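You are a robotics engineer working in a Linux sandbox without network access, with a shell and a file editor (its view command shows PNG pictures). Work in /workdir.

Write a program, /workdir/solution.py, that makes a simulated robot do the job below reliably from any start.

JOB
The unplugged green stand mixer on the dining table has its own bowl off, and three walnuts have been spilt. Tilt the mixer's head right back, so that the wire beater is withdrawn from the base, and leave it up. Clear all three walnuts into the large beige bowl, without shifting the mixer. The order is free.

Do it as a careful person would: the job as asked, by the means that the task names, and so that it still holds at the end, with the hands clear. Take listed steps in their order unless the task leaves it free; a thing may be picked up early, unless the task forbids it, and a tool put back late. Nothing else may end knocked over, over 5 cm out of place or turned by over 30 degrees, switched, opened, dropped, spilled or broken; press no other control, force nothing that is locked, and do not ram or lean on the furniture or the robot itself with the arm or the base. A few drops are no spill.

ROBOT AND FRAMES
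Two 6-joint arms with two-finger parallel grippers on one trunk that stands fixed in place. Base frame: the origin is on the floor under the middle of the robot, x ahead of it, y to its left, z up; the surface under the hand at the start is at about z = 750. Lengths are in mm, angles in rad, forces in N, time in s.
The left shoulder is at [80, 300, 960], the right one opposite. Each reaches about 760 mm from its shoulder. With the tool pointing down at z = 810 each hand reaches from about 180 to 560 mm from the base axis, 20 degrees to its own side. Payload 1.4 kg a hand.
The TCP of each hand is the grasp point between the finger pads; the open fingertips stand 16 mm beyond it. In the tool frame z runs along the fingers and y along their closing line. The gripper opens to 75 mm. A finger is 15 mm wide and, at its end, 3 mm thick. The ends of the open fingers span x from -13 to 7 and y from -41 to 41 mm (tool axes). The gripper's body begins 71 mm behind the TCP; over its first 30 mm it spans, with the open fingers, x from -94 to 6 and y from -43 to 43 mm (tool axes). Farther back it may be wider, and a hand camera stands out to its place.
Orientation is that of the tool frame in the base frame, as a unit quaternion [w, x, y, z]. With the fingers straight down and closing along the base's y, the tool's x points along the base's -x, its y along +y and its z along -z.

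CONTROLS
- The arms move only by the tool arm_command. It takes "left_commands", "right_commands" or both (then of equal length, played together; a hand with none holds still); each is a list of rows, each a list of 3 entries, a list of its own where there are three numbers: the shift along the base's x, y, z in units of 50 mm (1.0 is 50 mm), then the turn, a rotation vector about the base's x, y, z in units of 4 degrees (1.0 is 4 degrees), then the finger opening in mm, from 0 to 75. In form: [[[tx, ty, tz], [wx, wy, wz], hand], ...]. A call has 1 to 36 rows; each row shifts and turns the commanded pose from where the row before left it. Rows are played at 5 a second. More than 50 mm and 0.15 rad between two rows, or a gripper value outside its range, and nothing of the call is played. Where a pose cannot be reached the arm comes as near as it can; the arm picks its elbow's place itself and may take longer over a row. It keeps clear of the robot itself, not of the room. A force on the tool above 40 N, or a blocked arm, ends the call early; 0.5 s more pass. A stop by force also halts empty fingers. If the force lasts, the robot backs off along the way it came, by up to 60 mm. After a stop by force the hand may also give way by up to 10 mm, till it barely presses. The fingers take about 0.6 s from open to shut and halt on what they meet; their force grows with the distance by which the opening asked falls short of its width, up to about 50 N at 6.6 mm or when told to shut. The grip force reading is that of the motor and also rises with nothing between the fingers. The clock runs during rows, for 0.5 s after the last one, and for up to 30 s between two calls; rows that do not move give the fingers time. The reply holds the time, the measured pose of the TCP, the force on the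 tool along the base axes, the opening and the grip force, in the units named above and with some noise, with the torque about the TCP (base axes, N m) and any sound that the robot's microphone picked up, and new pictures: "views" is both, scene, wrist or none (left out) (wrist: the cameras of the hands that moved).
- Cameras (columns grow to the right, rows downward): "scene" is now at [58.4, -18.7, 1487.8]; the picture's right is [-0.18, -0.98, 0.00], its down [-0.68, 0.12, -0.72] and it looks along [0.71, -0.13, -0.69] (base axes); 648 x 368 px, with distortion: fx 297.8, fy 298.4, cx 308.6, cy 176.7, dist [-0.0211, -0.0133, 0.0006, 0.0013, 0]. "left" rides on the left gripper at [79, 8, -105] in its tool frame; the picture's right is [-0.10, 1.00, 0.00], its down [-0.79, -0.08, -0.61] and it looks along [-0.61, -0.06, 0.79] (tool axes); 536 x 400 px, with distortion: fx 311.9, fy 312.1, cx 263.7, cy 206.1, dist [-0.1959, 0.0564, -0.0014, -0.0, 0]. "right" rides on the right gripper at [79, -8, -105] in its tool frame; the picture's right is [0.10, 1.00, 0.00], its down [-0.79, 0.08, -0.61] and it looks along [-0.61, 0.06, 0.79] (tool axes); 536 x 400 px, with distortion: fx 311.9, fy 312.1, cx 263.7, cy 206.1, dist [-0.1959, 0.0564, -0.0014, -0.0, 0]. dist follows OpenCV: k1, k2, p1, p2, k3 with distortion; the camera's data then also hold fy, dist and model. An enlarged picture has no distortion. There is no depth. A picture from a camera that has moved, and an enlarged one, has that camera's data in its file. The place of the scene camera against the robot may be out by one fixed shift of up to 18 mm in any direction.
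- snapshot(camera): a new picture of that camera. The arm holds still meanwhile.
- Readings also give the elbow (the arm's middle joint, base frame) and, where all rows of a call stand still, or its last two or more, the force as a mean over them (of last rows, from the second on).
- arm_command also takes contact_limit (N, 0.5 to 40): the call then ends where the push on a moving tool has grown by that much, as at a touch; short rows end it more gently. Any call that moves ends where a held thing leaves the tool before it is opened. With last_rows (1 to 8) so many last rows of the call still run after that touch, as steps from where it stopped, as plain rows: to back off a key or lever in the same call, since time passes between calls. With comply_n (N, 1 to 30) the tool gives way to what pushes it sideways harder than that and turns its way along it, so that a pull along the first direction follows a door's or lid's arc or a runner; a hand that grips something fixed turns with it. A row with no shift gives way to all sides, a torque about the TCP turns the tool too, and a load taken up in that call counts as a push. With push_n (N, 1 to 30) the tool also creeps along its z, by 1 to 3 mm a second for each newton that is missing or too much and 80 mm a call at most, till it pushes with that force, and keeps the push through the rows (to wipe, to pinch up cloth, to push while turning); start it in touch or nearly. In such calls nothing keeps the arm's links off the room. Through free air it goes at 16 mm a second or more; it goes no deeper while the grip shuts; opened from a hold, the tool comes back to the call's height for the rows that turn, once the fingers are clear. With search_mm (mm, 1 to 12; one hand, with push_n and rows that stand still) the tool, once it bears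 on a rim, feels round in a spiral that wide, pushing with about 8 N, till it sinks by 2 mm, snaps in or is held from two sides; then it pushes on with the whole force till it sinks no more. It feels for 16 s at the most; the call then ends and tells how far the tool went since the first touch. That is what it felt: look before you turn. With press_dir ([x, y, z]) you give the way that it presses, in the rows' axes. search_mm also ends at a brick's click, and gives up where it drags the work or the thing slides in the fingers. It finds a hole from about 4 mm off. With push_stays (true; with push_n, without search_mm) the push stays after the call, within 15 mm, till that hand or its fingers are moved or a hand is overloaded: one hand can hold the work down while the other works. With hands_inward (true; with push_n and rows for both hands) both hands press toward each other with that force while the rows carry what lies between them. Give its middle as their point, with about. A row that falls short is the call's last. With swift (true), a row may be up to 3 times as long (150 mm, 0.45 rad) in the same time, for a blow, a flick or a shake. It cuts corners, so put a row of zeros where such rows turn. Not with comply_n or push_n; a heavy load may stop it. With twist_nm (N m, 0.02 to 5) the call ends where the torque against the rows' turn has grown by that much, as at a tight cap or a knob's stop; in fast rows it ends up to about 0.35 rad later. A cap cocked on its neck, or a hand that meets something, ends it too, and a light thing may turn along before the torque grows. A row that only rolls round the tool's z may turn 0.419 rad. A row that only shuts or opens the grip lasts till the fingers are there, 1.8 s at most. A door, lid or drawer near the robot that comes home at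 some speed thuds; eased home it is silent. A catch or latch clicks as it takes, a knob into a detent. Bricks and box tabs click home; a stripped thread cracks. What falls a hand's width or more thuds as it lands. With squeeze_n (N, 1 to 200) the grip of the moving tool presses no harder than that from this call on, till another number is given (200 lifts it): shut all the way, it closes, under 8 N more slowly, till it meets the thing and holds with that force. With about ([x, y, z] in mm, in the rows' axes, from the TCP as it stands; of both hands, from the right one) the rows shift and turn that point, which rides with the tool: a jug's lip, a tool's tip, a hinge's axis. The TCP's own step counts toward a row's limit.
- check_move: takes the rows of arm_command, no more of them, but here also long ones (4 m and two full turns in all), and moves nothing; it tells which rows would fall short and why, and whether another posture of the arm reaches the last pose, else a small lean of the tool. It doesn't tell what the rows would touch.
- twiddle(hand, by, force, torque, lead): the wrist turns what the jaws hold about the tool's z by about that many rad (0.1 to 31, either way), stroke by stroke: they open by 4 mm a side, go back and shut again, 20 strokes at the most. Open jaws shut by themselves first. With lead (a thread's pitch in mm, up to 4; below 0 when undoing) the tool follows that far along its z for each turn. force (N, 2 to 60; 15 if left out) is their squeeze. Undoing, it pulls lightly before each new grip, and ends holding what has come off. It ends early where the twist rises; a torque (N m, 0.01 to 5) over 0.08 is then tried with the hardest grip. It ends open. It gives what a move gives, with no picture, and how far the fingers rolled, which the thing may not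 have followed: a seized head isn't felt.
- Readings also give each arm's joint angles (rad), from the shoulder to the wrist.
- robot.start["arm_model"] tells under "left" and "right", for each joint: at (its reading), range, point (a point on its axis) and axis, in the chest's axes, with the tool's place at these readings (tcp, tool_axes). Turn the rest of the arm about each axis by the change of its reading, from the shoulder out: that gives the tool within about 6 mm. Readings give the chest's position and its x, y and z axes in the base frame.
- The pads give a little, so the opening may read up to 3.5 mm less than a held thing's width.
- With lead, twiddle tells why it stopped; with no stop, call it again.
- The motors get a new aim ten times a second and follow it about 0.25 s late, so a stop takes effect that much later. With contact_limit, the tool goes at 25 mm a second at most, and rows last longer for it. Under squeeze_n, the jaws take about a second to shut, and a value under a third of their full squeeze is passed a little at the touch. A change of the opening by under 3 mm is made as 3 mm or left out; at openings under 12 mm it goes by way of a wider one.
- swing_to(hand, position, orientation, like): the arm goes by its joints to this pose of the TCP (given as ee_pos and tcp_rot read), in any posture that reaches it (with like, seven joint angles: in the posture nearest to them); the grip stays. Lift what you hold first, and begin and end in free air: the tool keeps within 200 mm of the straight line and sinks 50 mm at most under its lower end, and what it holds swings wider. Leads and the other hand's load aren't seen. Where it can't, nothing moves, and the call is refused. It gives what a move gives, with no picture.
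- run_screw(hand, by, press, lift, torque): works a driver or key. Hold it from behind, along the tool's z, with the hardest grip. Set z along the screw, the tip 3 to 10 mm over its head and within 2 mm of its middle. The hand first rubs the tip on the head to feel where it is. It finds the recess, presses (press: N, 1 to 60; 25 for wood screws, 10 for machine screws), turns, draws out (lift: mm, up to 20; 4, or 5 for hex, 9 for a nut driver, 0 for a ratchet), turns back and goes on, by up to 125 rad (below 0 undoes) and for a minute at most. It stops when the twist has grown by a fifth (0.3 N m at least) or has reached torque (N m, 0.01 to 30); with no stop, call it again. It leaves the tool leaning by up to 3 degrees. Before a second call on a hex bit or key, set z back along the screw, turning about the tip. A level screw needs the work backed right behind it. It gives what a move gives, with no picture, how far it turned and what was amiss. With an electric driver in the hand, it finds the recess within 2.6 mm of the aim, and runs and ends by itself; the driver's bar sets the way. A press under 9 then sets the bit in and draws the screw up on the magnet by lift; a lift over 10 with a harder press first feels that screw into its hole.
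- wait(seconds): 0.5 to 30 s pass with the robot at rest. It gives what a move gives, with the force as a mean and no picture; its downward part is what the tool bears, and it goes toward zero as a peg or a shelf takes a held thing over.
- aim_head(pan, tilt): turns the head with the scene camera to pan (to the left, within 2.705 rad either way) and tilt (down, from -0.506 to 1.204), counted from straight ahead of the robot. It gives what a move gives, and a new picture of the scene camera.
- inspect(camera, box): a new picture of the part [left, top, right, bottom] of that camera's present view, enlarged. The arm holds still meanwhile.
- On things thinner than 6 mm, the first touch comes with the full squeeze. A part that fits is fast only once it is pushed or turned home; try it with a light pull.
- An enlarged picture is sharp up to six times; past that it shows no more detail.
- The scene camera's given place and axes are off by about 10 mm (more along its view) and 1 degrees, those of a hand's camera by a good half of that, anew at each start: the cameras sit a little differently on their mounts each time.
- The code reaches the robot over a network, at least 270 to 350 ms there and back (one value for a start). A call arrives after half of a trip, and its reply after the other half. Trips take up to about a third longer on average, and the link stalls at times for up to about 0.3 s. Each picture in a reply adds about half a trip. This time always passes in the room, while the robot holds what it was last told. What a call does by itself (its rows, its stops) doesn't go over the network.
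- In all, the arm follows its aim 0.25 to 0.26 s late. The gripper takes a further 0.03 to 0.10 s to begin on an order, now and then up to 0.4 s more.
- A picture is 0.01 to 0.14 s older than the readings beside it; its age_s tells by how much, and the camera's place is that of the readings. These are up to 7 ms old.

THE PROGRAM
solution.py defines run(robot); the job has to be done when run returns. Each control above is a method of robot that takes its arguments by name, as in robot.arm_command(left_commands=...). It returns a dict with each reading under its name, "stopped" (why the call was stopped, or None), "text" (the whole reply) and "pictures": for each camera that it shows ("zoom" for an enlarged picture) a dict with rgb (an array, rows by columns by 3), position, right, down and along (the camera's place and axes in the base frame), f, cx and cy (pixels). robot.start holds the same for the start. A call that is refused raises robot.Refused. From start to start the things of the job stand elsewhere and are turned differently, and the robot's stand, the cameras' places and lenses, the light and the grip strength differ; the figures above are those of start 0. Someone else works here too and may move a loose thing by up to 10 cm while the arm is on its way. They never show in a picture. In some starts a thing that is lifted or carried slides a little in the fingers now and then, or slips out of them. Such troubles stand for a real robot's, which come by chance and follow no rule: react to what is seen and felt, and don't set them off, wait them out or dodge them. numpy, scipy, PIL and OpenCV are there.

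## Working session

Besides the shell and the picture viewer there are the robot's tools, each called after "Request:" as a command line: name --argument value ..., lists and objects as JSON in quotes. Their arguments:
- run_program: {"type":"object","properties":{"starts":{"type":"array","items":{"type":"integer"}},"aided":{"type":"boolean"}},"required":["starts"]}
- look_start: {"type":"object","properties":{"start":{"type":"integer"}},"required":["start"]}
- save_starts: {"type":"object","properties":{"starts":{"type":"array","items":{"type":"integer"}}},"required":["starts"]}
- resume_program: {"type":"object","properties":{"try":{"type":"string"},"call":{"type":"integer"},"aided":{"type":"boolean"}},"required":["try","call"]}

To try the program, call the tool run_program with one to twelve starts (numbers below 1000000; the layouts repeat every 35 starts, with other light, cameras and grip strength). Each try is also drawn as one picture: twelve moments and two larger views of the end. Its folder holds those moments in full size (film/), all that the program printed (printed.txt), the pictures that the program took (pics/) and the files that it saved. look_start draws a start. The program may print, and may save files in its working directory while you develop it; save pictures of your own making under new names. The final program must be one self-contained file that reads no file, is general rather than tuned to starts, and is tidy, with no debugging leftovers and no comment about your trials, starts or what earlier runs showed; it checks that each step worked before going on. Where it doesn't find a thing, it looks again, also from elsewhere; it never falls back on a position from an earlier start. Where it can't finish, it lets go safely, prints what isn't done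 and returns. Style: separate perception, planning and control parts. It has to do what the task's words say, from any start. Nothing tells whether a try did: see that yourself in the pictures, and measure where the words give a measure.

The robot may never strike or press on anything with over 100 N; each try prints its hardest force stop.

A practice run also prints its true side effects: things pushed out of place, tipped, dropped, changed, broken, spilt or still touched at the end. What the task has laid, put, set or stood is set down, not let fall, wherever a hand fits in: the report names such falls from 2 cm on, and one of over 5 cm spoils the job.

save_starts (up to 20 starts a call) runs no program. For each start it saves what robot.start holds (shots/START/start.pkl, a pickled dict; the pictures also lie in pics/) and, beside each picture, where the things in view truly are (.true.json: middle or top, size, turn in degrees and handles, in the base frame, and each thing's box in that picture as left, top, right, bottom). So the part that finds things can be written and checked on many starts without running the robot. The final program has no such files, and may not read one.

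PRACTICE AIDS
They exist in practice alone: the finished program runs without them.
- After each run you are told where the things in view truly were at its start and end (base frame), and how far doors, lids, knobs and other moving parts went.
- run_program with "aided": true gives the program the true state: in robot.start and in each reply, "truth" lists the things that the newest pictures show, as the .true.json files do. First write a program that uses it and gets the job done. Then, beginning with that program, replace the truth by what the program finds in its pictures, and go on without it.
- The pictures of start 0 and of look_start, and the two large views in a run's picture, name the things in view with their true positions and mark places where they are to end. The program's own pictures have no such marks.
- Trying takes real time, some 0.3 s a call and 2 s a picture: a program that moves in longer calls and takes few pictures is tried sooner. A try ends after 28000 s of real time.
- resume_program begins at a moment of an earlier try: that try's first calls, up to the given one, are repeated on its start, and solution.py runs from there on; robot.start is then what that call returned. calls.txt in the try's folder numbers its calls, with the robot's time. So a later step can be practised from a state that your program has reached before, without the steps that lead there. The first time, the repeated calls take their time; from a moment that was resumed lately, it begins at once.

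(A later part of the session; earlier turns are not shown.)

Request:
run_program --starts '[105,112,115,121,124,127,131,137]' --aided true

```text
start 105: the program ran to its end; ended at 453 s after 196 calls; force stops 0; side effects: none; picture: runs/015_start105/film.png
truly, at the start (base frame, mm): stand mixer head middle [731.0, -150.0, 1036.0], turned to -0.0 degrees (shut 0.0, open 50.0); walnut middle [590.0, -220.0, 800.0], turned 0.0 degrees; batter bowl middle [575.0, 162.0, 796.0], turned 28.0 degrees; walnut middle [590.0, -80.0, 800.0], turned 0.0 degrees; walnut middle [610.0, -150.0, 806.0], turned 0.0 degrees; stand mixer beater middle [650.0, -150.0, 881.0], turned to 0.0 degrees (shut 0.0, open 180.0); stand mixer middle [720.0, -150.0, 862.0], turned -90.0 degrees
truly, at the end (base frame, mm): stand mixer head middle [816.0, -150.0, 1112.0], turned to 49.9 degrees (shut 0.0, open 50.0); walnut middle [543.0, 181.0, 771.0], turned 13.0 degrees; batter bowl middle [575.0, 162.0, 796.0], turned 28.0 degrees; walnut middle [568.0, 139.0, 771.0], turned 55.0 degrees; walnut middle [595.0, 191.0, 771.0], turned -20.0 degrees
truly, parts that move: stand mixer head turns from 0 (shut) to 50 (open) degrees: -0 at the start, -0 to 50 on the way, 49.9 at the end; stand mixer beater turns from 0 (shut) to 180 (open) degrees: 0 at the start, 0 to 0.1 on the way, 0.1 at the end; stand mixer speed dial turns from 0 (shut) to 120 (open) degrees: 0 at the start, 0 to 0 on the way, 0 at the end
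[196] Done: the head is right back and the walnuts are in the bowl.
[196] time 450.5 cpu 96

start 112: the program ran to its end; ended at 322 s after 133 calls; force stops 0; side effects: none; picture: runs/015_start112/film.png
truly, at the start (base frame, mm): stand mixer head middle [681.0, -100.0, 1036.0], turned to -0.0 degrees (shut 0.0, open 50.0); walnut middle [540.0, -170.0, 800.0], turned 0.0 degrees; batter bowl middle [564.0, 227.0, 796.0], turned -121.0 degrees; walnut middle [540.0, -30.0, 800.0], turned 0.0 degrees; walnut middle [560.0, -100.0, 806.0], turned 0.0 degrees; stand mixer beater middle [600.0, -100.0, 881.0], turned to 0.0 degrees (shut 0.0, open 180.0); stand mixer middle [670.0, -100.0, 862.0], turned -90.0 degrees
truly, at the end (base frame, mm): stand mixer head middle [766.0, -100.0, 1112.0], turned to 49.9 degrees (shut 0.0, open 50.0); walnut middle [541.0, 236.0, 773.0], turned 21.0 degrees; batter bowl middle [564.0, 227.0, 796.0], turned -121.0 degrees; walnut middle [579.0, 236.0, 773.0], turned 56.0 degrees; walnut middle [570.0, 190.0, 771.0], turned 112.0 degrees
truly, parts that move: stand mixer head turns from 0 (shut) to 50 (open) degrees: -0 at the start, -0 to 50 on the way, 49.9 at the end; stand mixer beater turns from 0 (shut) to 180 (open) degrees: 0 at the start, 0 to 0 on the way, 0 at the end; stand mixer speed dial turns from 0 (shut) to 120 (open) degrees: 0 at the start, 0 to 0 on the way, 0 at the end
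[133] Done: the head is right back and the walnuts are in the bowl.
[133] time 319.1 cpu 84

start 115: the program ran to its end; ended at 329 s after 132 calls; force stops 0; side effects: none; picture: runs/015_start115/film.png
truly, at the start (base frame, mm): stand mixer head middle [681.0, 0.0, 1036.0], turned to -0.0 degrees (shut 0.0, open 50.0); walnut middle [540.0, -70.0, 800.0], turned 0.0 degrees; batter bowl middle [460.0, 294.0, 796.0], turned 45.0 degrees; walnut middle [540.0, 70.0, 800.0], turned 0.0 degrees; walnut middle [560.0, 0.0, 806.0], turned 0.0 degrees; stand mixer beater middle [600.0, 0.0, 881.0], turned to 0.0 degrees (shut 0.0, open 180.0); stand mixer middle [670.0, 0.0, 862.0], turned -90.0 degrees
truly, at the end (base frame, mm): stand mixer head middle [766.0, 0.0, 1112.0], turned to 49.9 degrees (shut 0.0, open 50.0); walnut middle [432.0, 298.0, 771.0], turned 20.0 degrees; batter bowl middle [460.0, 294.0, 796.0], turned 45.0 degrees; walnut middle [468.0, 302.0, 771.0], turned 13.0 degrees; walnut middle [463.0, 265.0, 773.0], turned 132.0 degrees
truly, parts that move: stand mixer head turns from 0 (shut) to 50 (open) degrees: -0 at the start, -0 to 50 on the way, 49.9 at the end; stand mixer beater turns from 0 (shut) to 180 (open) degrees: 0 at the start, 0 to 0 on the way, 0 at the end; stand mixer speed dial turns from 0 (shut) to 120 (open) degrees: 0 at the start, 0 to 0 on the way, 0 at the end
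[132] Done: the head is right back and the walnuts are in the bowl.
[132] time 326.6 cpu 85

start 121: the program ran to its end; ended at 320 s after 128 calls; force stops 0; side effects: none; picture: runs/015_start121/film.png
truly, at the start (base frame, mm): stand mixer head middle [681.0, -100.0, 1036.0], turned to -0.0 degrees (shut 0.0, open 50.0); walnut middle [540.0, -170.0, 800.0], turned 0.0 degrees; batter bowl middle [574.0, 216.0, 796.0], turned 36.0 degrees; walnut middle [540.0, -30.0, 800.0], turned 0.0 degrees; walnut middle [560.0, -100.0, 806.0], turned 0.0 degrees; stand mixer beater middle [600.0, -100.0, 881.0], turned to 0.0 degrees (shut 0.0, open 180.0); stand mixer middle [670.0, -100.0, 862.0], turned -90.0 degrees
truly, at the end (base frame, mm): stand mixer head middle [766.0, -100.0, 1112.0], turned to 49.9 degrees (shut 0.0, open 50.0); walnut middle [545.0, 225.0, 771.0], turned 24.0 degrees; batter bowl middle [574.0, 216.0, 796.0], turned 36.0 degrees; walnut middle [573.0, 188.0, 771.0], turned 83.0 degrees; walnut middle [589.0, 252.0, 771.0], turned -30.0 degrees
truly, parts that move: stand mixer head turns from 0 (shut) to 50 (open) degrees: -0 at the start, -0 to 50 on the way, 49.9 at the end; stand mixer beater turns from 0 (shut) to 180 (open) degrees: 0 at the start, 0 to 0 on the way, 0 at the end; stand mixer speed dial turns from 0 (shut) to 120 (open) degrees: 0 at the start, 0 to 0 on the way, 0 at the end
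[128] Done: the head is right back and the walnuts are in the bowl.
[128] time 317.6 cpu 79

start 124: the program ran to its end; ended at 332 s after 130 calls; force stops 0; side effects: none; picture: runs/015_start124/film.png
truly, at the start (base frame, mm): stand mixer head middle [681.0, 0.0, 1036.0], turned to -0.0 degrees (shut 0.0, open 50.0); walnut middle [540.0, -70.0, 800.0], turned 0.0 degrees; batter bowl middle [471.0, 329.0, 796.0], turned 70.0 degrees; walnut middle [540.0, 70.0, 800.0], turned 0.0 degrees; walnut middle [560.0, 0.0, 806.0], turned 0.0 degrees; stand mixer beater middle [600.0, 0.0, 881.0], turned to 0.0 degrees (shut 0.0, open 180.0); stand mixer middle [670.0, 0.0, 862.0], turned -90.0 degrees; stand mixer speed dial middle [755.0, -73.0, 1038.0], turned to 0.0 degrees (shut 0.0, open 120.0)
truly, at the end (base frame, mm): stand mixer head middle [766.0, 0.0, 1112.0], turned to 49.9 degrees (shut 0.0, open 50.0); walnut middle [448.0, 328.0, 771.0], turned 29.0 degrees; batter bowl middle [473.0, 330.0, 796.0], turned 68.0 degrees; walnut middle [484.0, 324.0, 771.0], turned 14.0 degrees; walnut middle [468.0, 354.0, 772.0], turned 17.0 degrees
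truly, parts that move: stand mixer head turns from 0 (shut) to 50 (open) degrees: -0 at the start, -0 to 50 on the way, 49.9 at the end; stand mixer beater turns from 0 (shut) to 180 (open) degrees: 0 at the start, 0 to 0 on the way, 0 at the end; stand mixer speed dial turns from 0 (shut) to 120 (open) degrees: 0 at the start, 0 to 0 on the way, 0 at the end
[130] Done: the head is right back and the walnuts are in the bowl.
[130] time 329.1 cpu 87

start 127: the program ran to its end; ended at 328 s after 128 calls; force stops 0; side effects: none; picture: runs/015_start127/film.png
truly, at the start (base frame, mm): stand mixer head middle [729.0, 22.0, 1036.0], turned to -0.0 degrees (shut 0.0, open 50.0); walnut middle [679.0, -127.0, 800.0], turned 45.0 degrees; batter bowl middle [404.0, 98.0, 796.0], turned -95.0 degrees; walnut middle [580.0, -28.0, 800.0], turned 45.0 degrees; walnut middle [643.0, -64.0, 806.0], turned 45.0 degrees; stand mixer beater middle [672.0, -35.0, 881.0], turned to 0.0 degrees (shut 0.0, open 180.0); stand mixer plug middle [792.0, 255.0, 771.0], turned 45.0 degrees; stand mixer middle [721.0, 14.0, 862.0], turned -45.0 degrees
truly, at the end (base frame, mm): stand mixer head middle [789.0, 82.0, 1111.0], turned to 49.7 degrees (shut 0.0, open 50.0); walnut middle [382.0, 74.0, 771.0], turned 66.0 degrees; batter bowl middle [404.0, 98.0, 796.0], turned -95.0 degrees; walnut middle [369.0, 120.0, 772.0], turned 21.0 degrees; walnut middle [430.0, 75.0, 773.0], turned 141.0 degrees; iron teapot lid middle [128.0, 694.0, 962.0], turned -45.0 degrees; iron teapot middle [117.0, 705.0, 953.0], turned 135.0 degrees; black box lid middle [114.0, 764.0, 870.0], turned -45.0 degrees; black wooden box middle [114.0, 764.0, 806.0],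 turned -45.0 degrees
truly, parts that move: stand mixer head turns from 0 (shut) to 50 (open) degrees: -0 at the start, -0 to 50 on the way, 49.7 at the end; stand mixer beater turns from 0 (shut) to 180 (open) degrees: 0 at the start, 0 to 0.1 on the way, 0.1 at the end
[128] Done: the head is right back and the walnuts are in the bowl.
[128] time 324.8 cpu 84

start 131: the program ran to its end; ended at 342 s after 136 calls; force stops 0; side effects: none; picture: runs/015_start131/film.png
truly, at the start (base frame, mm): stand mixer head middle [681.0, 0.0, 1036.0], turned to -0.0 degrees (shut 0.0, open 50.0); walnut middle [540.0, -70.0, 800.0], turned 0.0 degrees; batter bowl middle [477.0, 324.0, 796.0], turned -95.0 degrees; walnut middle [540.0, 70.0, 800.0], turned 0.0 degrees; walnut middle [560.0, 0.0, 806.0], turned 0.0 degrees; stand mixer beater middle [600.0, 0.0, 881.0], turned to 0.0 degrees (shut 0.0, open 180.0); stand mixer middle [670.0, 0.0, 862.0], turned -90.0 degrees; stand mixer speed dial middle [755.0, -73.0, 1038.0], turned to 0.0 degrees (shut 0.0, open 120.0)
truly, at the end (base frame, mm): stand mixer head middle [766.0, 0.0, 1112.0], turned to 49.9 degrees (shut 0.0, open 50.0); walnut middle [445.0, 325.0, 771.0], turned 33.0 degrees; batter bowl middle [477.0, 324.0, 796.0], turned -95.0 degrees; walnut middle [476.0, 313.0, 773.0], turned 32.0 degrees; walnut middle [488.0, 344.0, 772.0], turned -4.0 degrees
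truly, parts that move: stand mixer head turns from 0 (shut) to 50 (open) degrees: -0 at the start, -0 to 50 on the way, 49.9 at the end; stand mixer beater turns from 0 (shut) to 180 (open) degrees: 0 at the start, 0 to 0.1 on the way, 0.1 at the end; stand mixer speed dial turns from 0 (shut) to 120 (open) degrees: 0 at the start, 0 to 0 on the way, 0 at the end
[136] Done: the head is right back and the walnuts are in the bowl.
[136] time 338.8 cpu 87

start 137: the program ran to its end; ended at 439 s after 187 calls; force stops 0; side effects: none; picture: runs/015_start137/film.png
truly, at the start (base frame, mm): stand mixer head middle [731.0, -150.0, 1036.0], turned to -0.0 degrees (shut 0.0, open 50.0); walnut middle [590.0, -220.0, 800.0], turned 0.0 degrees; batter bowl middle [553.0, 168.0, 796.0], turned -21.0 degrees; walnut middle [590.0, -80.0, 800.0], turned 0.0 degrees; walnut middle [610.0, -150.0, 806.0], turned 0.0 degrees; stand mixer beater middle [650.0, -150.0, 881.0], turned to 0.0 degrees (shut 0.0, open 180.0); stand mixer middle [720.0, -150.0, 862.0], turned -90.0 degrees
truly, at the end (base frame, mm): stand mixer head middle [816.0, -150.0, 1112.0], turned to 49.9 degrees (shut 0.0, open 50.0); walnut middle [522.0, 178.0, 771.0], turned 27.0 degrees; batter bowl middle [553.0, 168.0, 796.0], turned -21.0 degrees; walnut middle [560.0, 205.0, 771.0], turned -32.0 degrees; walnut middle [545.0, 137.0, 771.0], turned 76.0 degrees
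truly, parts that move: stand mixer head turns from 0 (shut) to 50 (open) degrees: -0 at the start, -0 to 50 on the way, 49.9 at the end; stand mixer beater turns from 0 (shut) to 180 (open) degrees: 0 at the start, 0 to 0.1 on the way, 0.1 at the end; stand mixer speed dial turns from 0 (shut) to 120 (open) degrees: 0 at the start, 0 to 0 on the way, 0 at the end
[187] Done: the head is right back and the walnuts are in the bowl.
[187] time 436.6 cpu 99
```

```bash
cd /workdir; wc -l src/*; cat dev/build.sh; cat dev/tail.py
```

```text
  232 src/p0_geometry.py
  227 src/p1_things.py
  190 src/p2_vision.py
  164 src/p3_find.py
  311 src/p4_planning.py
  467 src/p5_control.py
 1591 total
#!/bin/sh
# usage: dev/build.sh [dev]
cd /workdir; cat src/p[0-9]*.py > solution.py; [ "$1" = dev ] && cat dev/tail.py >> solution.py; python3 -c "import solution" && wc -l solution.py


# ---------------- development logging ----------------
import warnings; warnings.filterwarnings('ignore',message='Gimbal')
import pickle as _pk, time as _tm, traceback as _tb
np.set_printoptions(suppress=True, precision=1, linewidth=200)
_LOG=[]; _TRUTH={}; _CALLS=[]; _TXT=[]; _print=print
def _say(*a): _TXT.append(' '.join(str(x) for x in a))
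def print(*a): _say(*a); _print('[%d]'%len(_CALLS),*a)
def _short(t):
    return t['name'][-6:], (t['now'] if 'now' in t else [round(v) for v in t['centre']])
_call=Link.call
def _logged(self, control, **a):
    r=_call(self, control, **a)
    if 'truth' in r and r.get('pictures'):
        _TRUTH['now']=r['truth']
    _CALLS.append((control,{k:v for k,v in a.items() if 'commands' not in k},{k:v for k,v in r.items() if k!='pictures'}))
    for l in r.get('text','').split('\n'):
        if 'sound' in l: print('   '+l[:150])
        if 'reach' in l: _say('   '+l[:150])
    return r
Link.call=_logged
def _pack(x):
    if isinstance(x,View): return ('View2',cv2.imencode('.png',x.rgb)[1],x.read_pose,x.pose.copy(),x.focal,x.centre,x.distortion,type(x).__name__,_pack(list(x.covers)),x.pivot)
    if isinstance(x,Scene): return ('Scene',x.mixer,x.tilt,x.bowl,x.walnuts)
    if isinstance(x,Shape):
        for n,v in globals().items():
            if v is x: return ('Name',n)
        if isinstance(x,Block): return ('Block',x.corners)
        if isinstance(x,Screen): return ('Screen',x.centres,x.radii)
        if isinstance(x,Cup): return ('Name','BOWL_COVER')
        return ('Name','WALNUT_COVER')
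    if isinstance(x,(list,tuple)): return [_pack(v) for v in x]
    if isinstance(x,dict): return {k:_pack(v) for k,v in x.items()}
    if isinstance(x,np.ndarray) and x.size>3000: return x.astype(np.float32)
    return x
def _wrap(name,show):
    f=globals()[name]
    def g(*a,**k):
        if (name=='align' and isinstance(a[1][0][0],Edge)) or (name=='fit_mixer' and a[0].distortion.any()): return f(*a,**k)
        pa=_pack(a); r=f(*a,**k)
        _LOG.append((name,len(_CALLS),pa,_pack(k),_pack(r),_TRUTH.get('now')))
        _say('  [%d] %s%s %s'%(len(_CALLS),name,'*' if isinstance(a[0],HandView) else '',show(r,*a,**k)))
        return r
    globals()[name]=g
def _tr(n): return [np.array(t['centre']) for t in _TRUTH.get('now') or [] if t['name']==n]
def _err(c,n):
    t=_tr(n)
    return (c-min(t,key=lambda p:norm(p-c))).round(0) if t else ''
_wrap('align',lambda r,v,*a,**k:'shift %s turn %s sup %.2f'%(apply(r[0],v.eye+150*v.pose[:3,2])-v.eye-150*v.pose[:3,2],turn_between(np.eye(4),r[0])/DEG,r[1]))
_wrap('fit_mixer',lambda r,*a,**k:'%s yaw %.1f tilt %.1f sup %.2f %s'%(r[0].mixer[:3,3],np.degrees(np.arctan2(r[0].mixer[1,0],r[0].mixer[0,0])),r[0].tilt/DEG,r[2],[_short(t) for t in _TRUTH.get('now') or [] if t['name'] in('stand mixer','stand mixer head')]))
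_wrap('find_bowl',lambda r,*a,**k:'%s tw %s sup %.2f err %s'%(r[0],r[1][:2]/DEG,r[2],_err(r[0]+796*Z,'batter bowl')))
_wrap('find_walnuts',lambda r,*a,**k:' '.join('%s e%s'%(c.round(0),_err(c,'walnut')) for c in r)+' (%d)'%len(_tr('walnut')))
def _zyz(R):
    a=Rotation.from_matrix(R).as_euler('ZYZ',degrees=True); return np.round([a[0],180-a[1],a[2]])
def _plan(name):
    f=globals()[name]
    def g(*a,**k):
        t=_tm.process_time(); r=f(*a,**k)
        for p in (r if isinstance(r,tuple) else [r]):
            if isinstance(p,Reach): _say('  %s %s %s %s merit %.1f (%.0fs)'%(name,p.arm.name,p.place,_zyz(p.axes),p.merit,_tm.process_time()-t))
            if isinstance(p,Lift): _say('  %s %s %s %.0f %.0f merit %.1f'%(name,p.arm.name,np.degrees([p.roll,p.first_slant,p.last_slant,p.first_pitch,p.last_pitch]),p.sideways,p.depth,p.merit))
        return r
    globals()[name]=g
for _n in('plan_lift','plan_clearing','plan_drop_off'): _plan(_n)
_play=Hand.play
def _play2(self,aims,still=1,**o):
    swing=still==3 and self.opening==0
    _play(self,aims,still,**o)
    if swing:
        sc=_JOB[0].scene; f=self.reading('mean force'); t=bar_heading(sc)
        _say('   [%d] from %.1f push %.1f rad %.1f w %.1f'%(len(_CALLS),sc.tilt/DEG,-f@t,f@np.cross(t,sc.mixer[:3,1]),self.width))
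    elif still>=3:
        _say('   [%d] %s open %.0f width %.1f force %.1f tcp %s'%(len(_CALLS),self.name,self.opening,self.width,self.reading('finger_force'),self.tcp))
        if _AIDED[0] and _ZOOM and still==4: _JOB[0].lookout.close_up(circle(self.tcp,70))
Hand.play=_play2
_AIDED=[False]; _JOB=[None]; _ZOOM=False
def run(robot):
    _AIDED[0]='truth' in robot.start
    try:
        _JOB[0]=Job(robot); _say('mounts',[(h.mount[:3,3]+h.mount[:3,:3]@vec(79,0,-105)-vec(79,0,-105),round(h.mount_support,2)) for h in _JOB[0].hands])
        _JOB[0].run()
    except Exception: print(_tb.format_exc())
    print('time',_JOB[0].link.readings['time'],'cpu %.0f'%_tm.process_time())
    _pk.dump((_LOG,_CALLS),open('log.pkl','wb')); open('log.txt','w').write('\n'.join(_TXT)+'\n')
```

```bash
cd /workdir; cat src/p0_geometry.py src/p1_things.py
```

```text
"""Tilt back the head of a stand mixer and clear three walnuts into a bowl.

The file has four parts: geometry and the shapes of things, perception, planning, and control.
Lengths are in mm, forces in N and angles in rad, unless a name says degrees.
A pose is a 4 x 4 matrix in the robot's base frame.
"""
from contextlib import contextmanager
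from copy import copy
from dataclasses import dataclass, field, replace
from functools import partial
from itertools import product

import cv2
import numpy as np
from scipy.spatial import ConvexHull
from scipy.spatial.transform import Rotation

# ======================================================================================
# Geometry and the shapes of things
# ======================================================================================

X, Y, Z = np.eye(3)
DEG = np.pi / 180


def vec(*values):
    return np.array(values, float)


def norm(v):
    return np.linalg.norm(v, axis=-1)


def unit(v):
    return v / np.maximum(norm(v), 1e-9)[..., None]


def turn(rotation_vector):
    return Rotation.from_rotvec(rotation_vector).as_matrix()


def turn_between(start, end):
    """The rotation vector, in base axes, that takes one pose's axes to another's."""
    return Rotation.from_matrix(end[:3, :3] @ start[:3, :3].T).as_rotvec()


def pose_of(position, axes=np.eye(3)):
    """One pose, or a stack of them."""
    position, axes = np.asarray(position, float), np.asarray(axes, float)
    pose = np.zeros(np.broadcast_shapes(position.shape[:-1], axes.shape[:-2]) + (4, 4))
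    pose[..., :3, :3], pose[..., :3, 3], pose[..., 3, 3] = axes, position, 1
    return pose


def apply(pose, points):
    return np.asarray(points) @ pose[:3, :3].T + pose[:3, 3]


def inverse(pose):
    return pose_of(-pose[:3, :3].T @ pose[:3, 3], pose[:3, :3].T)


def shifted(pose, shift):
    return pose_of(pose[..., :3, 3] + shift, pose[..., :3, :3])


def nudge(step, centre):
    """The motion that turns by step[3:6] about a centre and then shifts by step[:3]."""
    axes = turn(step[3:6])
    return pose_of(centre - axes @ centre + step[:3], axes)


def twisted(rotation_vector, centre):
    """The motion that turns about a centre."""
    return nudge(np.r_[0, 0, 0, rotation_vector], centre)


def along(starts, ends, spacing):
    """Evenly spaced points on line segments, and the segment that each lies on."""
    counts = np.maximum(1, np.round(norm(ends - starts) / spacing).astype(int))
    index = np.repeat(np.arange(len(starts)), counts)
    share = (np.arange(len(index)) - (np.cumsum(counts) - counts)[index] + 0.5) / counts[index]
    return starts[index] + share[:, None] * (ends - starts)[index], index


def circle(centre, radius, count=48):
    angle = np.linspace(0, 2 * np.pi, count, endpoint=False)
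    return np.asarray(centre) + radius * np.stack([np.cos(angle), np.sin(angle), 0 * angle], 1)


def patch(centre, radius, spacing):
    """Evenly spaced points on a level disc."""
    steps = spacing * np.arange(-(radius // spacing), radius // spacing + 1)
    offsets = np.array(list(product(steps, steps, [0.0])))
    return centre + offsets[norm(offsets) <= radius]


class Shape:
    """A part of a thing, within `margin` of the box round some points.

    `contrast` tells how its outline stands out in pictures, if it is looked for.
    """

    def __init__(self, points, margin=0.0, contrast=None, spacing=8.0):
        self.low, self.high = np.min(points, 0) - margin, np.max(points, 0) + margin
        self.contrast, self.spacing = contrast, spacing

    def hides(self, eye, points):
        return np.zeros(len(points), bool)

    def as_cover(self):
        """The same shape as one that only hides others."""
        cover = copy(self)
        cover.contrast = None
        return cover


class Block(Shape):
    """A convex solid, given by its corners."""

    def __init__(self, corners, **look):
        super().__init__(corners, **look)
        hull = ConvexHull(corners)
        self.corners, self.faces = np.asarray(corners, float), hull.equations
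        self.planes = np.unique(hull.equations.round(4), axis=0)
        self.edges = np.array([(face, other, *np.delete(hull.simplices[face], k))
                               for face, others in enumerate(hull.neighbors)
                               for k, other in enumerate(others) if face < other])

    def distance(self, points):
        return (points @ self.planes[:, :3].T + self.planes[:, 3]).max(-1)

    def outline(self, eye):
        """Points on the outline as seen from the eye, and the outward direction at each."""
        facing = self.faces[:, :3] @ eye + self.faces[:, 3] > 0
        edges = self.edges[facing[self.edges[:, 0]] != facing[self.edges[:, 1]]]
        starts, ends = self.corners[edges[:, 2]], self.corners[edges[:, 3]]
        outward = unit(np.cross(ends - starts, starts - eye))
        outward *= np.sign(((starts - self.corners.mean(0)) * outward).sum(1))[:, None]
        points, index = along(starts, ends, self.spacing)
        return points, outward[index]

    def hides(self, eye, points):
        height = self.planes[:, :3] @ eye + self.planes[:, 3] - 1.0
        rate = (points - eye) @ self.planes[:, :3].T
        crossing = -height / np.where(rate == 0, 1e-9, rate)
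        enters = np.where(rate < 0, crossing, 0).max(1)
        leaves = np.where(rate >= 0, crossing, 1).min(1)
        return enters < np.minimum(leaves, 1)


class Wire(Shape):
    """A round rod bent along a chain of points."""

    def __init__(self, chain, radius, **look):
        super().__init__(chain, radius, **look)
        chain = np.asarray(chain, float)
        self.starts, self.ends, self.radius = chain[:-1], chain[1:], radius

    def distance(self, points):
        run = self.ends - self.starts
        offset = points[..., None, :] - self.starts
        share = np.clip((offset * run).sum(-1) / (run * run).sum(-1), 0, 1)
        return norm(offset - share[..., None] * run).min(-1) - self.radius

    def outline(self, eye):
        middle, index = along(self.starts, self.ends, self.spacing)
        side = unit(np.cross((self.ends - self.starts)[index], middle - eye))
        outward = np.vstack([side, -side])
        return np.vstack([middle, middle]) + self.radius * outward, outward


class Edge(Wire):
    """A chain of sharp edges that is seen to run anticlockwise round a thing."""

    def __init__(self, chain, **look):
        super().__init__(chain, 0.0, **look)

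    def outline(self, eye):
        points, index = along(self.starts, self.ends, self.spacing)
        return points, unit(np.cross(points - eye, (self.ends - self.starts)[index]))


class Ball(Shape):
    """A sphere about the origin."""

    def __init__(self, radius, **look):
        super().__init__([0 * Z], radius, **look)
        self.radius = radius

    def distance(self, points):
        return norm(points) - self.radius

    def outline(self, eye):
        sight = unit(eye)
        across = unit(np.cross(sight, np.eye(3)[np.argmin(abs(sight))]))
        ring = circle(0, 1, 36) @ np.stack([across, np.cross(sight, across), sight])
        sine = min(self.radius / norm(eye), 0.9)
        outward = ring * np.sqrt(1 - sine ** 2) + sight * sine
        return self.radius * outward, outward

    def hides(self, eye, points):
        sight = points - eye
        share = np.clip(-(sight @ eye) / (sight * sight).sum(1), 0, 1)
        return norm(eye + share[:, None] * sight) < self.radius + 1


class Screen(Shape):
    """Balls that hide what lies behind them."""

    def __init__(self, centres, radii):
        super().__init__(centres, radii.max())
        self.centres, self.radii = centres, radii

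    def hides(self, eye, points):
        offset = self.centres - eye
        reach = unit(points - eye) @ offset.T
        crossed = ((offset * offset).sum(1) - reach ** 2 < self.radii ** 2) & (norm(offset) > self.radii + 15)
        return (crossed & (reach > 0) & (reach < norm(points - eye)[:, None])).any(1)


def slab(*layers, **look):
    """A block from level outlines: (height, front, back, half width, corner cut)."""
    return Block([(u, side * v, z) for z, front, back, half, cut in layers for side in (1, -1)
                  for u, v in ((front, half - cut), (front + cut, half),
                               (back - cut, half), (back, half - cut))], **look)


def mirrored(half):
    """A chain of points followed by its mirror image across y = 0."""
    return [*half, *[(u, -v, z) for u, v, z in reversed(half) if v]]



class Cup(Shape):
    """A thin wall turned about the z axis, given by a chain of (radius, height)."""

    def __init__(self, profile, thickness, **look):
        self.section = Wire(profile, thickness / 2)
        self.rim_radius, self.rim_height = self.section.ends[-1] + thickness / 2
        rim = circle(self.rim_height * Z, self.rim_radius)
        self.rim = Edge([*rim, rim[0]])
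        super().__init__([*rim, self.section.low[1] * Z], **look)

    def distance(self, points):
        return self.section.distance(np.stack([norm(points[..., :2]), points[..., 2]], -1))

    def outline(self, eye):
        return self.rim.outline(eye)

    def hides(self, eye, points):
        share = (self.rim_height - eye[2]) / np.minimum(points[:, 2] - eye[2], -1e-6)
        at_rim = eye + share[:, None] * (points - eye)
        at_waist = (at_rim + points) / 2
        inside = norm(points[:, :2]) < self.rim_radius - 25
        crossed = np.minimum(norm(at_rim[:, :2]), norm(at_waist[:, :2]) + 12) < self.rim_radius
        return (share < 0.99) & np.where(inside, norm(at_rim[:, :2]) > self.rim_radius - 4, crossed)


TABLE_TOP, BASE_TOP, PLATE_TOP = 750.0, 785.0, 790.5
TABLE = slab(*[(z, -3000, 3000, 3000, 1) for z in (0, TABLE_TOP)])

# The mixer's frame lies on the floor under its middle, and x runs from its front to its back.
HINGE, BAR_MIDDLE, FULL_TILT = vec(135, 0, 982), vec(-166, 0, 1038), 50 * DEG
BASE = slab((759, -171, 171, 124.5, 22.5), (775.5, -168.5, 168.5, 124, 22.5),
            (BASE_TOP, -164.5, 164.5, 110, 22.5), contrast="dark")
PLATE = Block(np.vstack([circle((-70, 0, z), 54, 24) for z in (BASE_TOP, PLATE_TOP)]), contrast="light")
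COLUMN = slab(*[(z, 52, 153, 53, 8.5) for z in (BASE_TOP, 974)], contrast="dark")
HEAD = Block([(u, side * half, z) for side in (1, -1) for half, profile in (
    (46, ((-134, 979.5), (-134, 1060), (-89, 1098), (163, 1098), (158, 1025), (127, 979.5))),
    (61, ((-130, 983.5), (-130, 1058), (-87.5, 1094), (158, 1094), (154, 1026), (125, 983.5))))
    for u, z in profile], contrast="any")
BAR = Wire(mirrored([(-159, 34, 1038), (-166, 27, 1038)]), 5.7, contrast="on green", spacing=4)
LEGS = [Wire([(-137, v, 1038), (-159, v, 1038)], 5.7, contrast="on green", spacing=4) for v in (34, -34)]
BEATER = Wire(mirrored([(-70, 3, 917), (-70, 35, 917), (-70, 54, 904), (-70, 50, 848), (-70, 0, 809.5)]),
              4.8, contrast="light")
SHAFT = Wire([(-70, 0, 820), (-70, 0, 940)], 5)
HUB = Block(np.vstack([circle((-70, 0, z), radius, 8) for z, radius in ((938, 15), (983, 45))]))
DIAL = Wire([(85, -60, 1038), (85, -62, 1038)], 32)

BOWL = Cup([(0, 754.5), (42, 754.5), (56, 761), (68, 770), (77, 780), (88, 800), (96, 820), (101, 838.5)],
           5, contrast="rim")
WALNUT_COUNT = 3
WALNUT = Ball(16.8, contrast="walnut")
WALNUT_CORE = Ball(WALNUT.radius - 3)  # a walnut that may be brushed
BOWL_COVER, WALNUT_COVER = BOWL.as_cover(), WALNUT.as_cover()
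WALNUT_SEAT = 14.5  # from its flat underside to its centre


@dataclass(frozen=True)
class Scene:
    """Where the things stand. `tilt` is the angle of the mixer's head."""
    mixer: np.ndarray
    tilt: float = 0.0
    bowl: np.ndarray = None
    walnuts: tuple = ()

    def head_pose(self):
        return self.mixer @ twisted(self.tilt * Y, HINGE)

    def mixer_parts(self):
        head = self.head_pose()
        return ([(shape, self.mixer) for shape in (BASE, PLATE, COLUMN)]
                + [(shape, head) for shape in (HEAD, BAR, *LEGS, BEATER, SHAFT, HUB, DIAL)])

    def bowl_parts(self):
        return [] if self.bowl is None else [(BOWL, pose_of(self.bowl))]

    def parts(self):
        return [(TABLE, np.eye(4)), *self.mixer_parts(), *self.bowl_parts(),
                *[(WALNUT, pose_of(centre)) for centre in self.walnuts]]

    def middle(self):
        """The point on the floor half way between the bowl and the front of the mixer."""
        return (self.bowl + apply(self.mixer, -120 * X)) * (0.5, 0.5, 0)

    def moved(self, shift):
        return Scene(shifted(self.mixer, shift), self.tilt, self.bowl + shift,
                     tuple(centre + shift for centre in self.walnuts))

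    def with_bowl_at(self, place):
        """The scene with the bowl, and what is in it, at another place."""
        return replace(self, bowl=place, walnuts=tuple(c + (place - self.bowl) * self.in_bowl(c) for c in self.walnuts))

    def without(self, walnut):
        return replace(self, walnuts=tuple(c for c in self.walnuts if norm(c - walnut) > WALNUT.radius))

    def in_bowl(self, points):
        return norm((np.asarray(points) - self.bowl)[..., :2]) < BOWL.rim_radius - 30

    def loose_walnuts(self):
        return [centre for centre in self.walnuts if not self.in_bowl(centre)]

    def cleared(self):
        """How many walnuts are in the bowl."""
        return len(self.walnuts) - len(self.loose_walnuts())

    def has_room(self, centres):
        """Whether a walnut could lie at each centre without cutting into the mixer or the bowl."""
        solids = [(BASE, self.mixer), (COLUMN, self.mixer), *self.bowl_parts()]
        return np.min([shape.distance(apply(inverse(pose), centres)) for shape, pose in solids], 0) > 7

    def resting(self, points):
        """Where the centre of a walnut would be if it lay at each point's x and y."""
        points = np.array(points, float)
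        on_mixer = apply(inverse(self.mixer), points * (1, 1, 0))
        height = np.full(points.shape[:-1], TABLE_TOP)
        for shape, top in ((BASE, BASE_TOP), (PLATE, PLATE_TOP)):
            height = np.where(shape.distance(on_mixer * (1, 1, 0) + (top - 0.5) * Z) < 0, top, height)
        points[..., 2] = height + WALNUT_SEAT
        if self.bowl is not None:
            radius = norm((points - self.bowl)[..., :2])
            in_bowl = self.bowl[2] + np.interp(radius, (0, 36, 46, 56, 64, 74), (772, 772, 777, 785, 794, 812))
            points[..., 2] = np.where(self.in_bowl(points), in_bowl, points[..., 2])
        return points


# The hand, in the tool's frame. A finger's sections are (z, least x, thickness).
FULL_OPENING, FINGER_BACK = 75.0, 7.5
FINGER_SECTIONS = [(15.5, -5, 2.5), (6, -13, 3.5), (-3, -20, 4.5), (-14, -27, 7), (-24, -34, 11),
                   (-36, -46, 16), (-50, -66, 22), (-64, -88, 33)]
FINGER_OUTLINE = np.array([(-39, 0, -33), (-30.7, 0, -20), (-20, 0, -3), (-6.2, 0, 14), (-2.3, 0, 16), (7, 0, 15),
                           (7, 2.2, 15), (8, 4, 0), (8, 6.6, -14), (8, 14.3, -32), (8, 21.7, -50)])
PALM = Block(list(product((-94, 8), (-75, 75), (-66, -100))))
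HAND_BALLS = np.array([*product((-80, -44, -8), (-34, -11, 11, 34), [-85], [17]),
                       (-44, 0, -115, 32), (-44, 0, -140, 32), (-44, 0, -175, 42),
                       *product((0, 20, 40, 60), [0], [-116], [11]), (83, 0, -114, 21)], float)


def finger_points(opening):
    one = np.array([(x, opening / 2 + y, z) for z, least, thickness in FINGER_SECTIONS for y in (0, thickness)
                    for x in np.linspace(least, FINGER_BACK, 2 + int((FINGER_BACK - least) / 18))])
    return one, one * (1, -1, 1)


def tool_axes(heading, lean, roll=0.0):
    """Fingers down, rolled about themselves, leaned so that they point ahead, then turned to a heading."""
    angles = np.stack(np.broadcast_arrays(heading, np.pi - np.asarray(lean), roll), -1)
    return Rotation.from_euler("ZYZ", angles).as_matrix()


class Arm:
    """The kinematics of one arm. Its methods take stacks of poses or of joint angles."""
    UPPER, FORE, WRIST, ELBOW_OFFSET, SHOULDER_OUT = 264.0, 252.2, 73.9, 0.2402, 20.0
    WRIST_TO_TCP = vec(44, 0, 166.5)
    LOWEST = vec(-2.58, -1.535, 0.2, -1.535, 0.035, -2.059)
    HIGHEST = vec(3.02, 2.059, 3.054, 1.535, 3.106, 2.059)
    STIFFNESS = 1000 * vec(80, 80, 80, 10, 10, 10)  # N mm per rad

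    def __init__(self, name):
        self.name, self.side = name, 1 if name == "left" else -1
        self.root = vec(60, 300 * self.side, 960)
        self.mishaps = []  # the poses from which a step has failed

    def joints(self, poses):
        """The joint angles for tool poses, and the reach to spare there; below zero it is out of reach."""
        x, z = poses[..., :3, 0], poses[..., :3, 2]
        wrist = poses[..., :3, 3] - poses[..., :3, :3] @ self.WRIST_TO_TCP - self.root
        ahead = unit(wrist * (1, 1, 0))
        across = np.cross(Z, ahead)
        pitch = (np.arctan2((z * ahead).sum(-1), z[..., 2]) + 1) % (2 * np.pi) - 1
        link = np.sin(pitch)[..., None] * ahead + np.cos(pitch)[..., None] * Z
        unrolled = np.cross(across, link)
        roll = np.arctan2((x * np.cross(z, unrolled)).sum(-1), (x * unrolled).sum(-1))
        yaw = np.arcsin(np.clip((z * across).sum(-1), -1, 1))
        end = wrist - self.WRIST * link
        out, up = (end * ahead).sum(-1) - self.SHOULDER_OUT, end[..., 2]
        span = np.hypot(out, up)
        bend = np.arccos(np.clip((span ** 2 - self.UPPER ** 2 - self.FORE ** 2) / (2 * self.UPPER * self.FORE), -1, 1))
        shoulder = np.arctan2(out, up) - np.arctan2(self.FORE * np.sin(bend), self.UPPER + self.FORE * np.cos(bend))
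        elbow = bend + self.ELBOW_OFFSET
        angles = np.stack([-self.side * np.arctan2(ahead[..., 1], ahead[..., 0]), shoulder, elbow,
                           pitch - shoulder - elbow, np.pi / 2 + self.side * yaw, -self.side * roll], -1)
        return angles, np.minimum(self.UPPER + self.FORE - span, self.travel_left(angles))

    def heading_to(self, point):
        return np.arctan2(*(point - self.root)[1::-1])

    def travel_left(self, angles):
        """How far the joints are from their ends, as a length at the hand."""
        return 200 * np.minimum(angles - self.LOWEST, self.HIGHEST - angles).min(-1)

    def chain(self, angles):
        """The tool's pose, and a point and the axis of each joint."""
        swing, shoulder, elbow, pitch, yaw, roll = np.moveaxis(angles, -1, 0)[..., None]
        ahead = np.cos(swing) * X - self.side * np.sin(swing) * Y
        across = np.cross(Z, ahead)
        upper, fore, link = (np.sin(angle) * ahead + np.cos(angle) * Z for angle in
                             (shoulder, shoulder + elbow - self.ELBOW_OFFSET, shoulder + elbow + pitch))
        points = np.cumsum([self.root + 0 * ahead, self.SHOULDER_OUT * ahead, self.UPPER * upper,
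                            self.FORE * fore, self.WRIST * link, 0 * ahead], 0)
        z = np.sin(yaw) * link - self.side * np.cos(yaw) * across
        unrolled = np.cross(across, link)
        x = np.cos(roll) * unrolled - self.side * np.sin(roll) * np.cross(z, unrolled)
        tool = np.stack([x, np.cross(z, x), z], -1)
        axes = np.array([-self.side * Z + 0 * ahead, across, across, across, -self.side * unrolled, -self.side * z])
        return pose_of(points[-1] + tool @ self.WRIST_TO_TCP, tool), points, axes

    def pressing(self, poses, force):
        """The joint angles to aim for, so that the soft arm bears a force at these poses."""
        angles, _ = self.joints(poses)
        tool, points, axes = self.chain(angles)
        torque = (np.cross(axes, tool[..., :3, 3] - points) * force).sum(-1)
        return angles + np.moveaxis(torque, 0, -1) / self.STIFFNESS

    def balls(self, angles, opening, held=None):
        """Balls that cover the arm: their centres, their radii and how far each is from the TCP."""
        tool, points, axes = self.chain(angles)
        fingers = np.vstack(finger_points(opening))
        hand = np.vstack([np.c_[fingers, np.zeros(len(fingers))], HAND_BALLS]
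                         + ([] if held is None else [[*held, WALNUT.radius]]))
        links = [((1 - share) * points[k] + share * points[k + 1], 45) for k in (1, 2, 3)
                 for share in ((0.5,) if k == 3 else (0.2, 0.4, 0.6, 0.8, 1.0))]
        motor = [((1 - share) * points[4] + share * points[3] + self.side * height * axes[4], 35)
                 for share, height in ((0, 30), (0, 62), (0.3, 50))]
        middles, radii = zip(*links, *motor)
        centres = np.concatenate([hand[:, :3] @ np.swapaxes(tool[..., :3, :3], -1, -2) + tool[..., None, :3, 3],
                                  np.stack(middles, -2)], -2)
        return centres, np.r_[hand[:, 3], radii], np.r_[norm(hand[:, :3]), np.full(len(radii), 250)]
```

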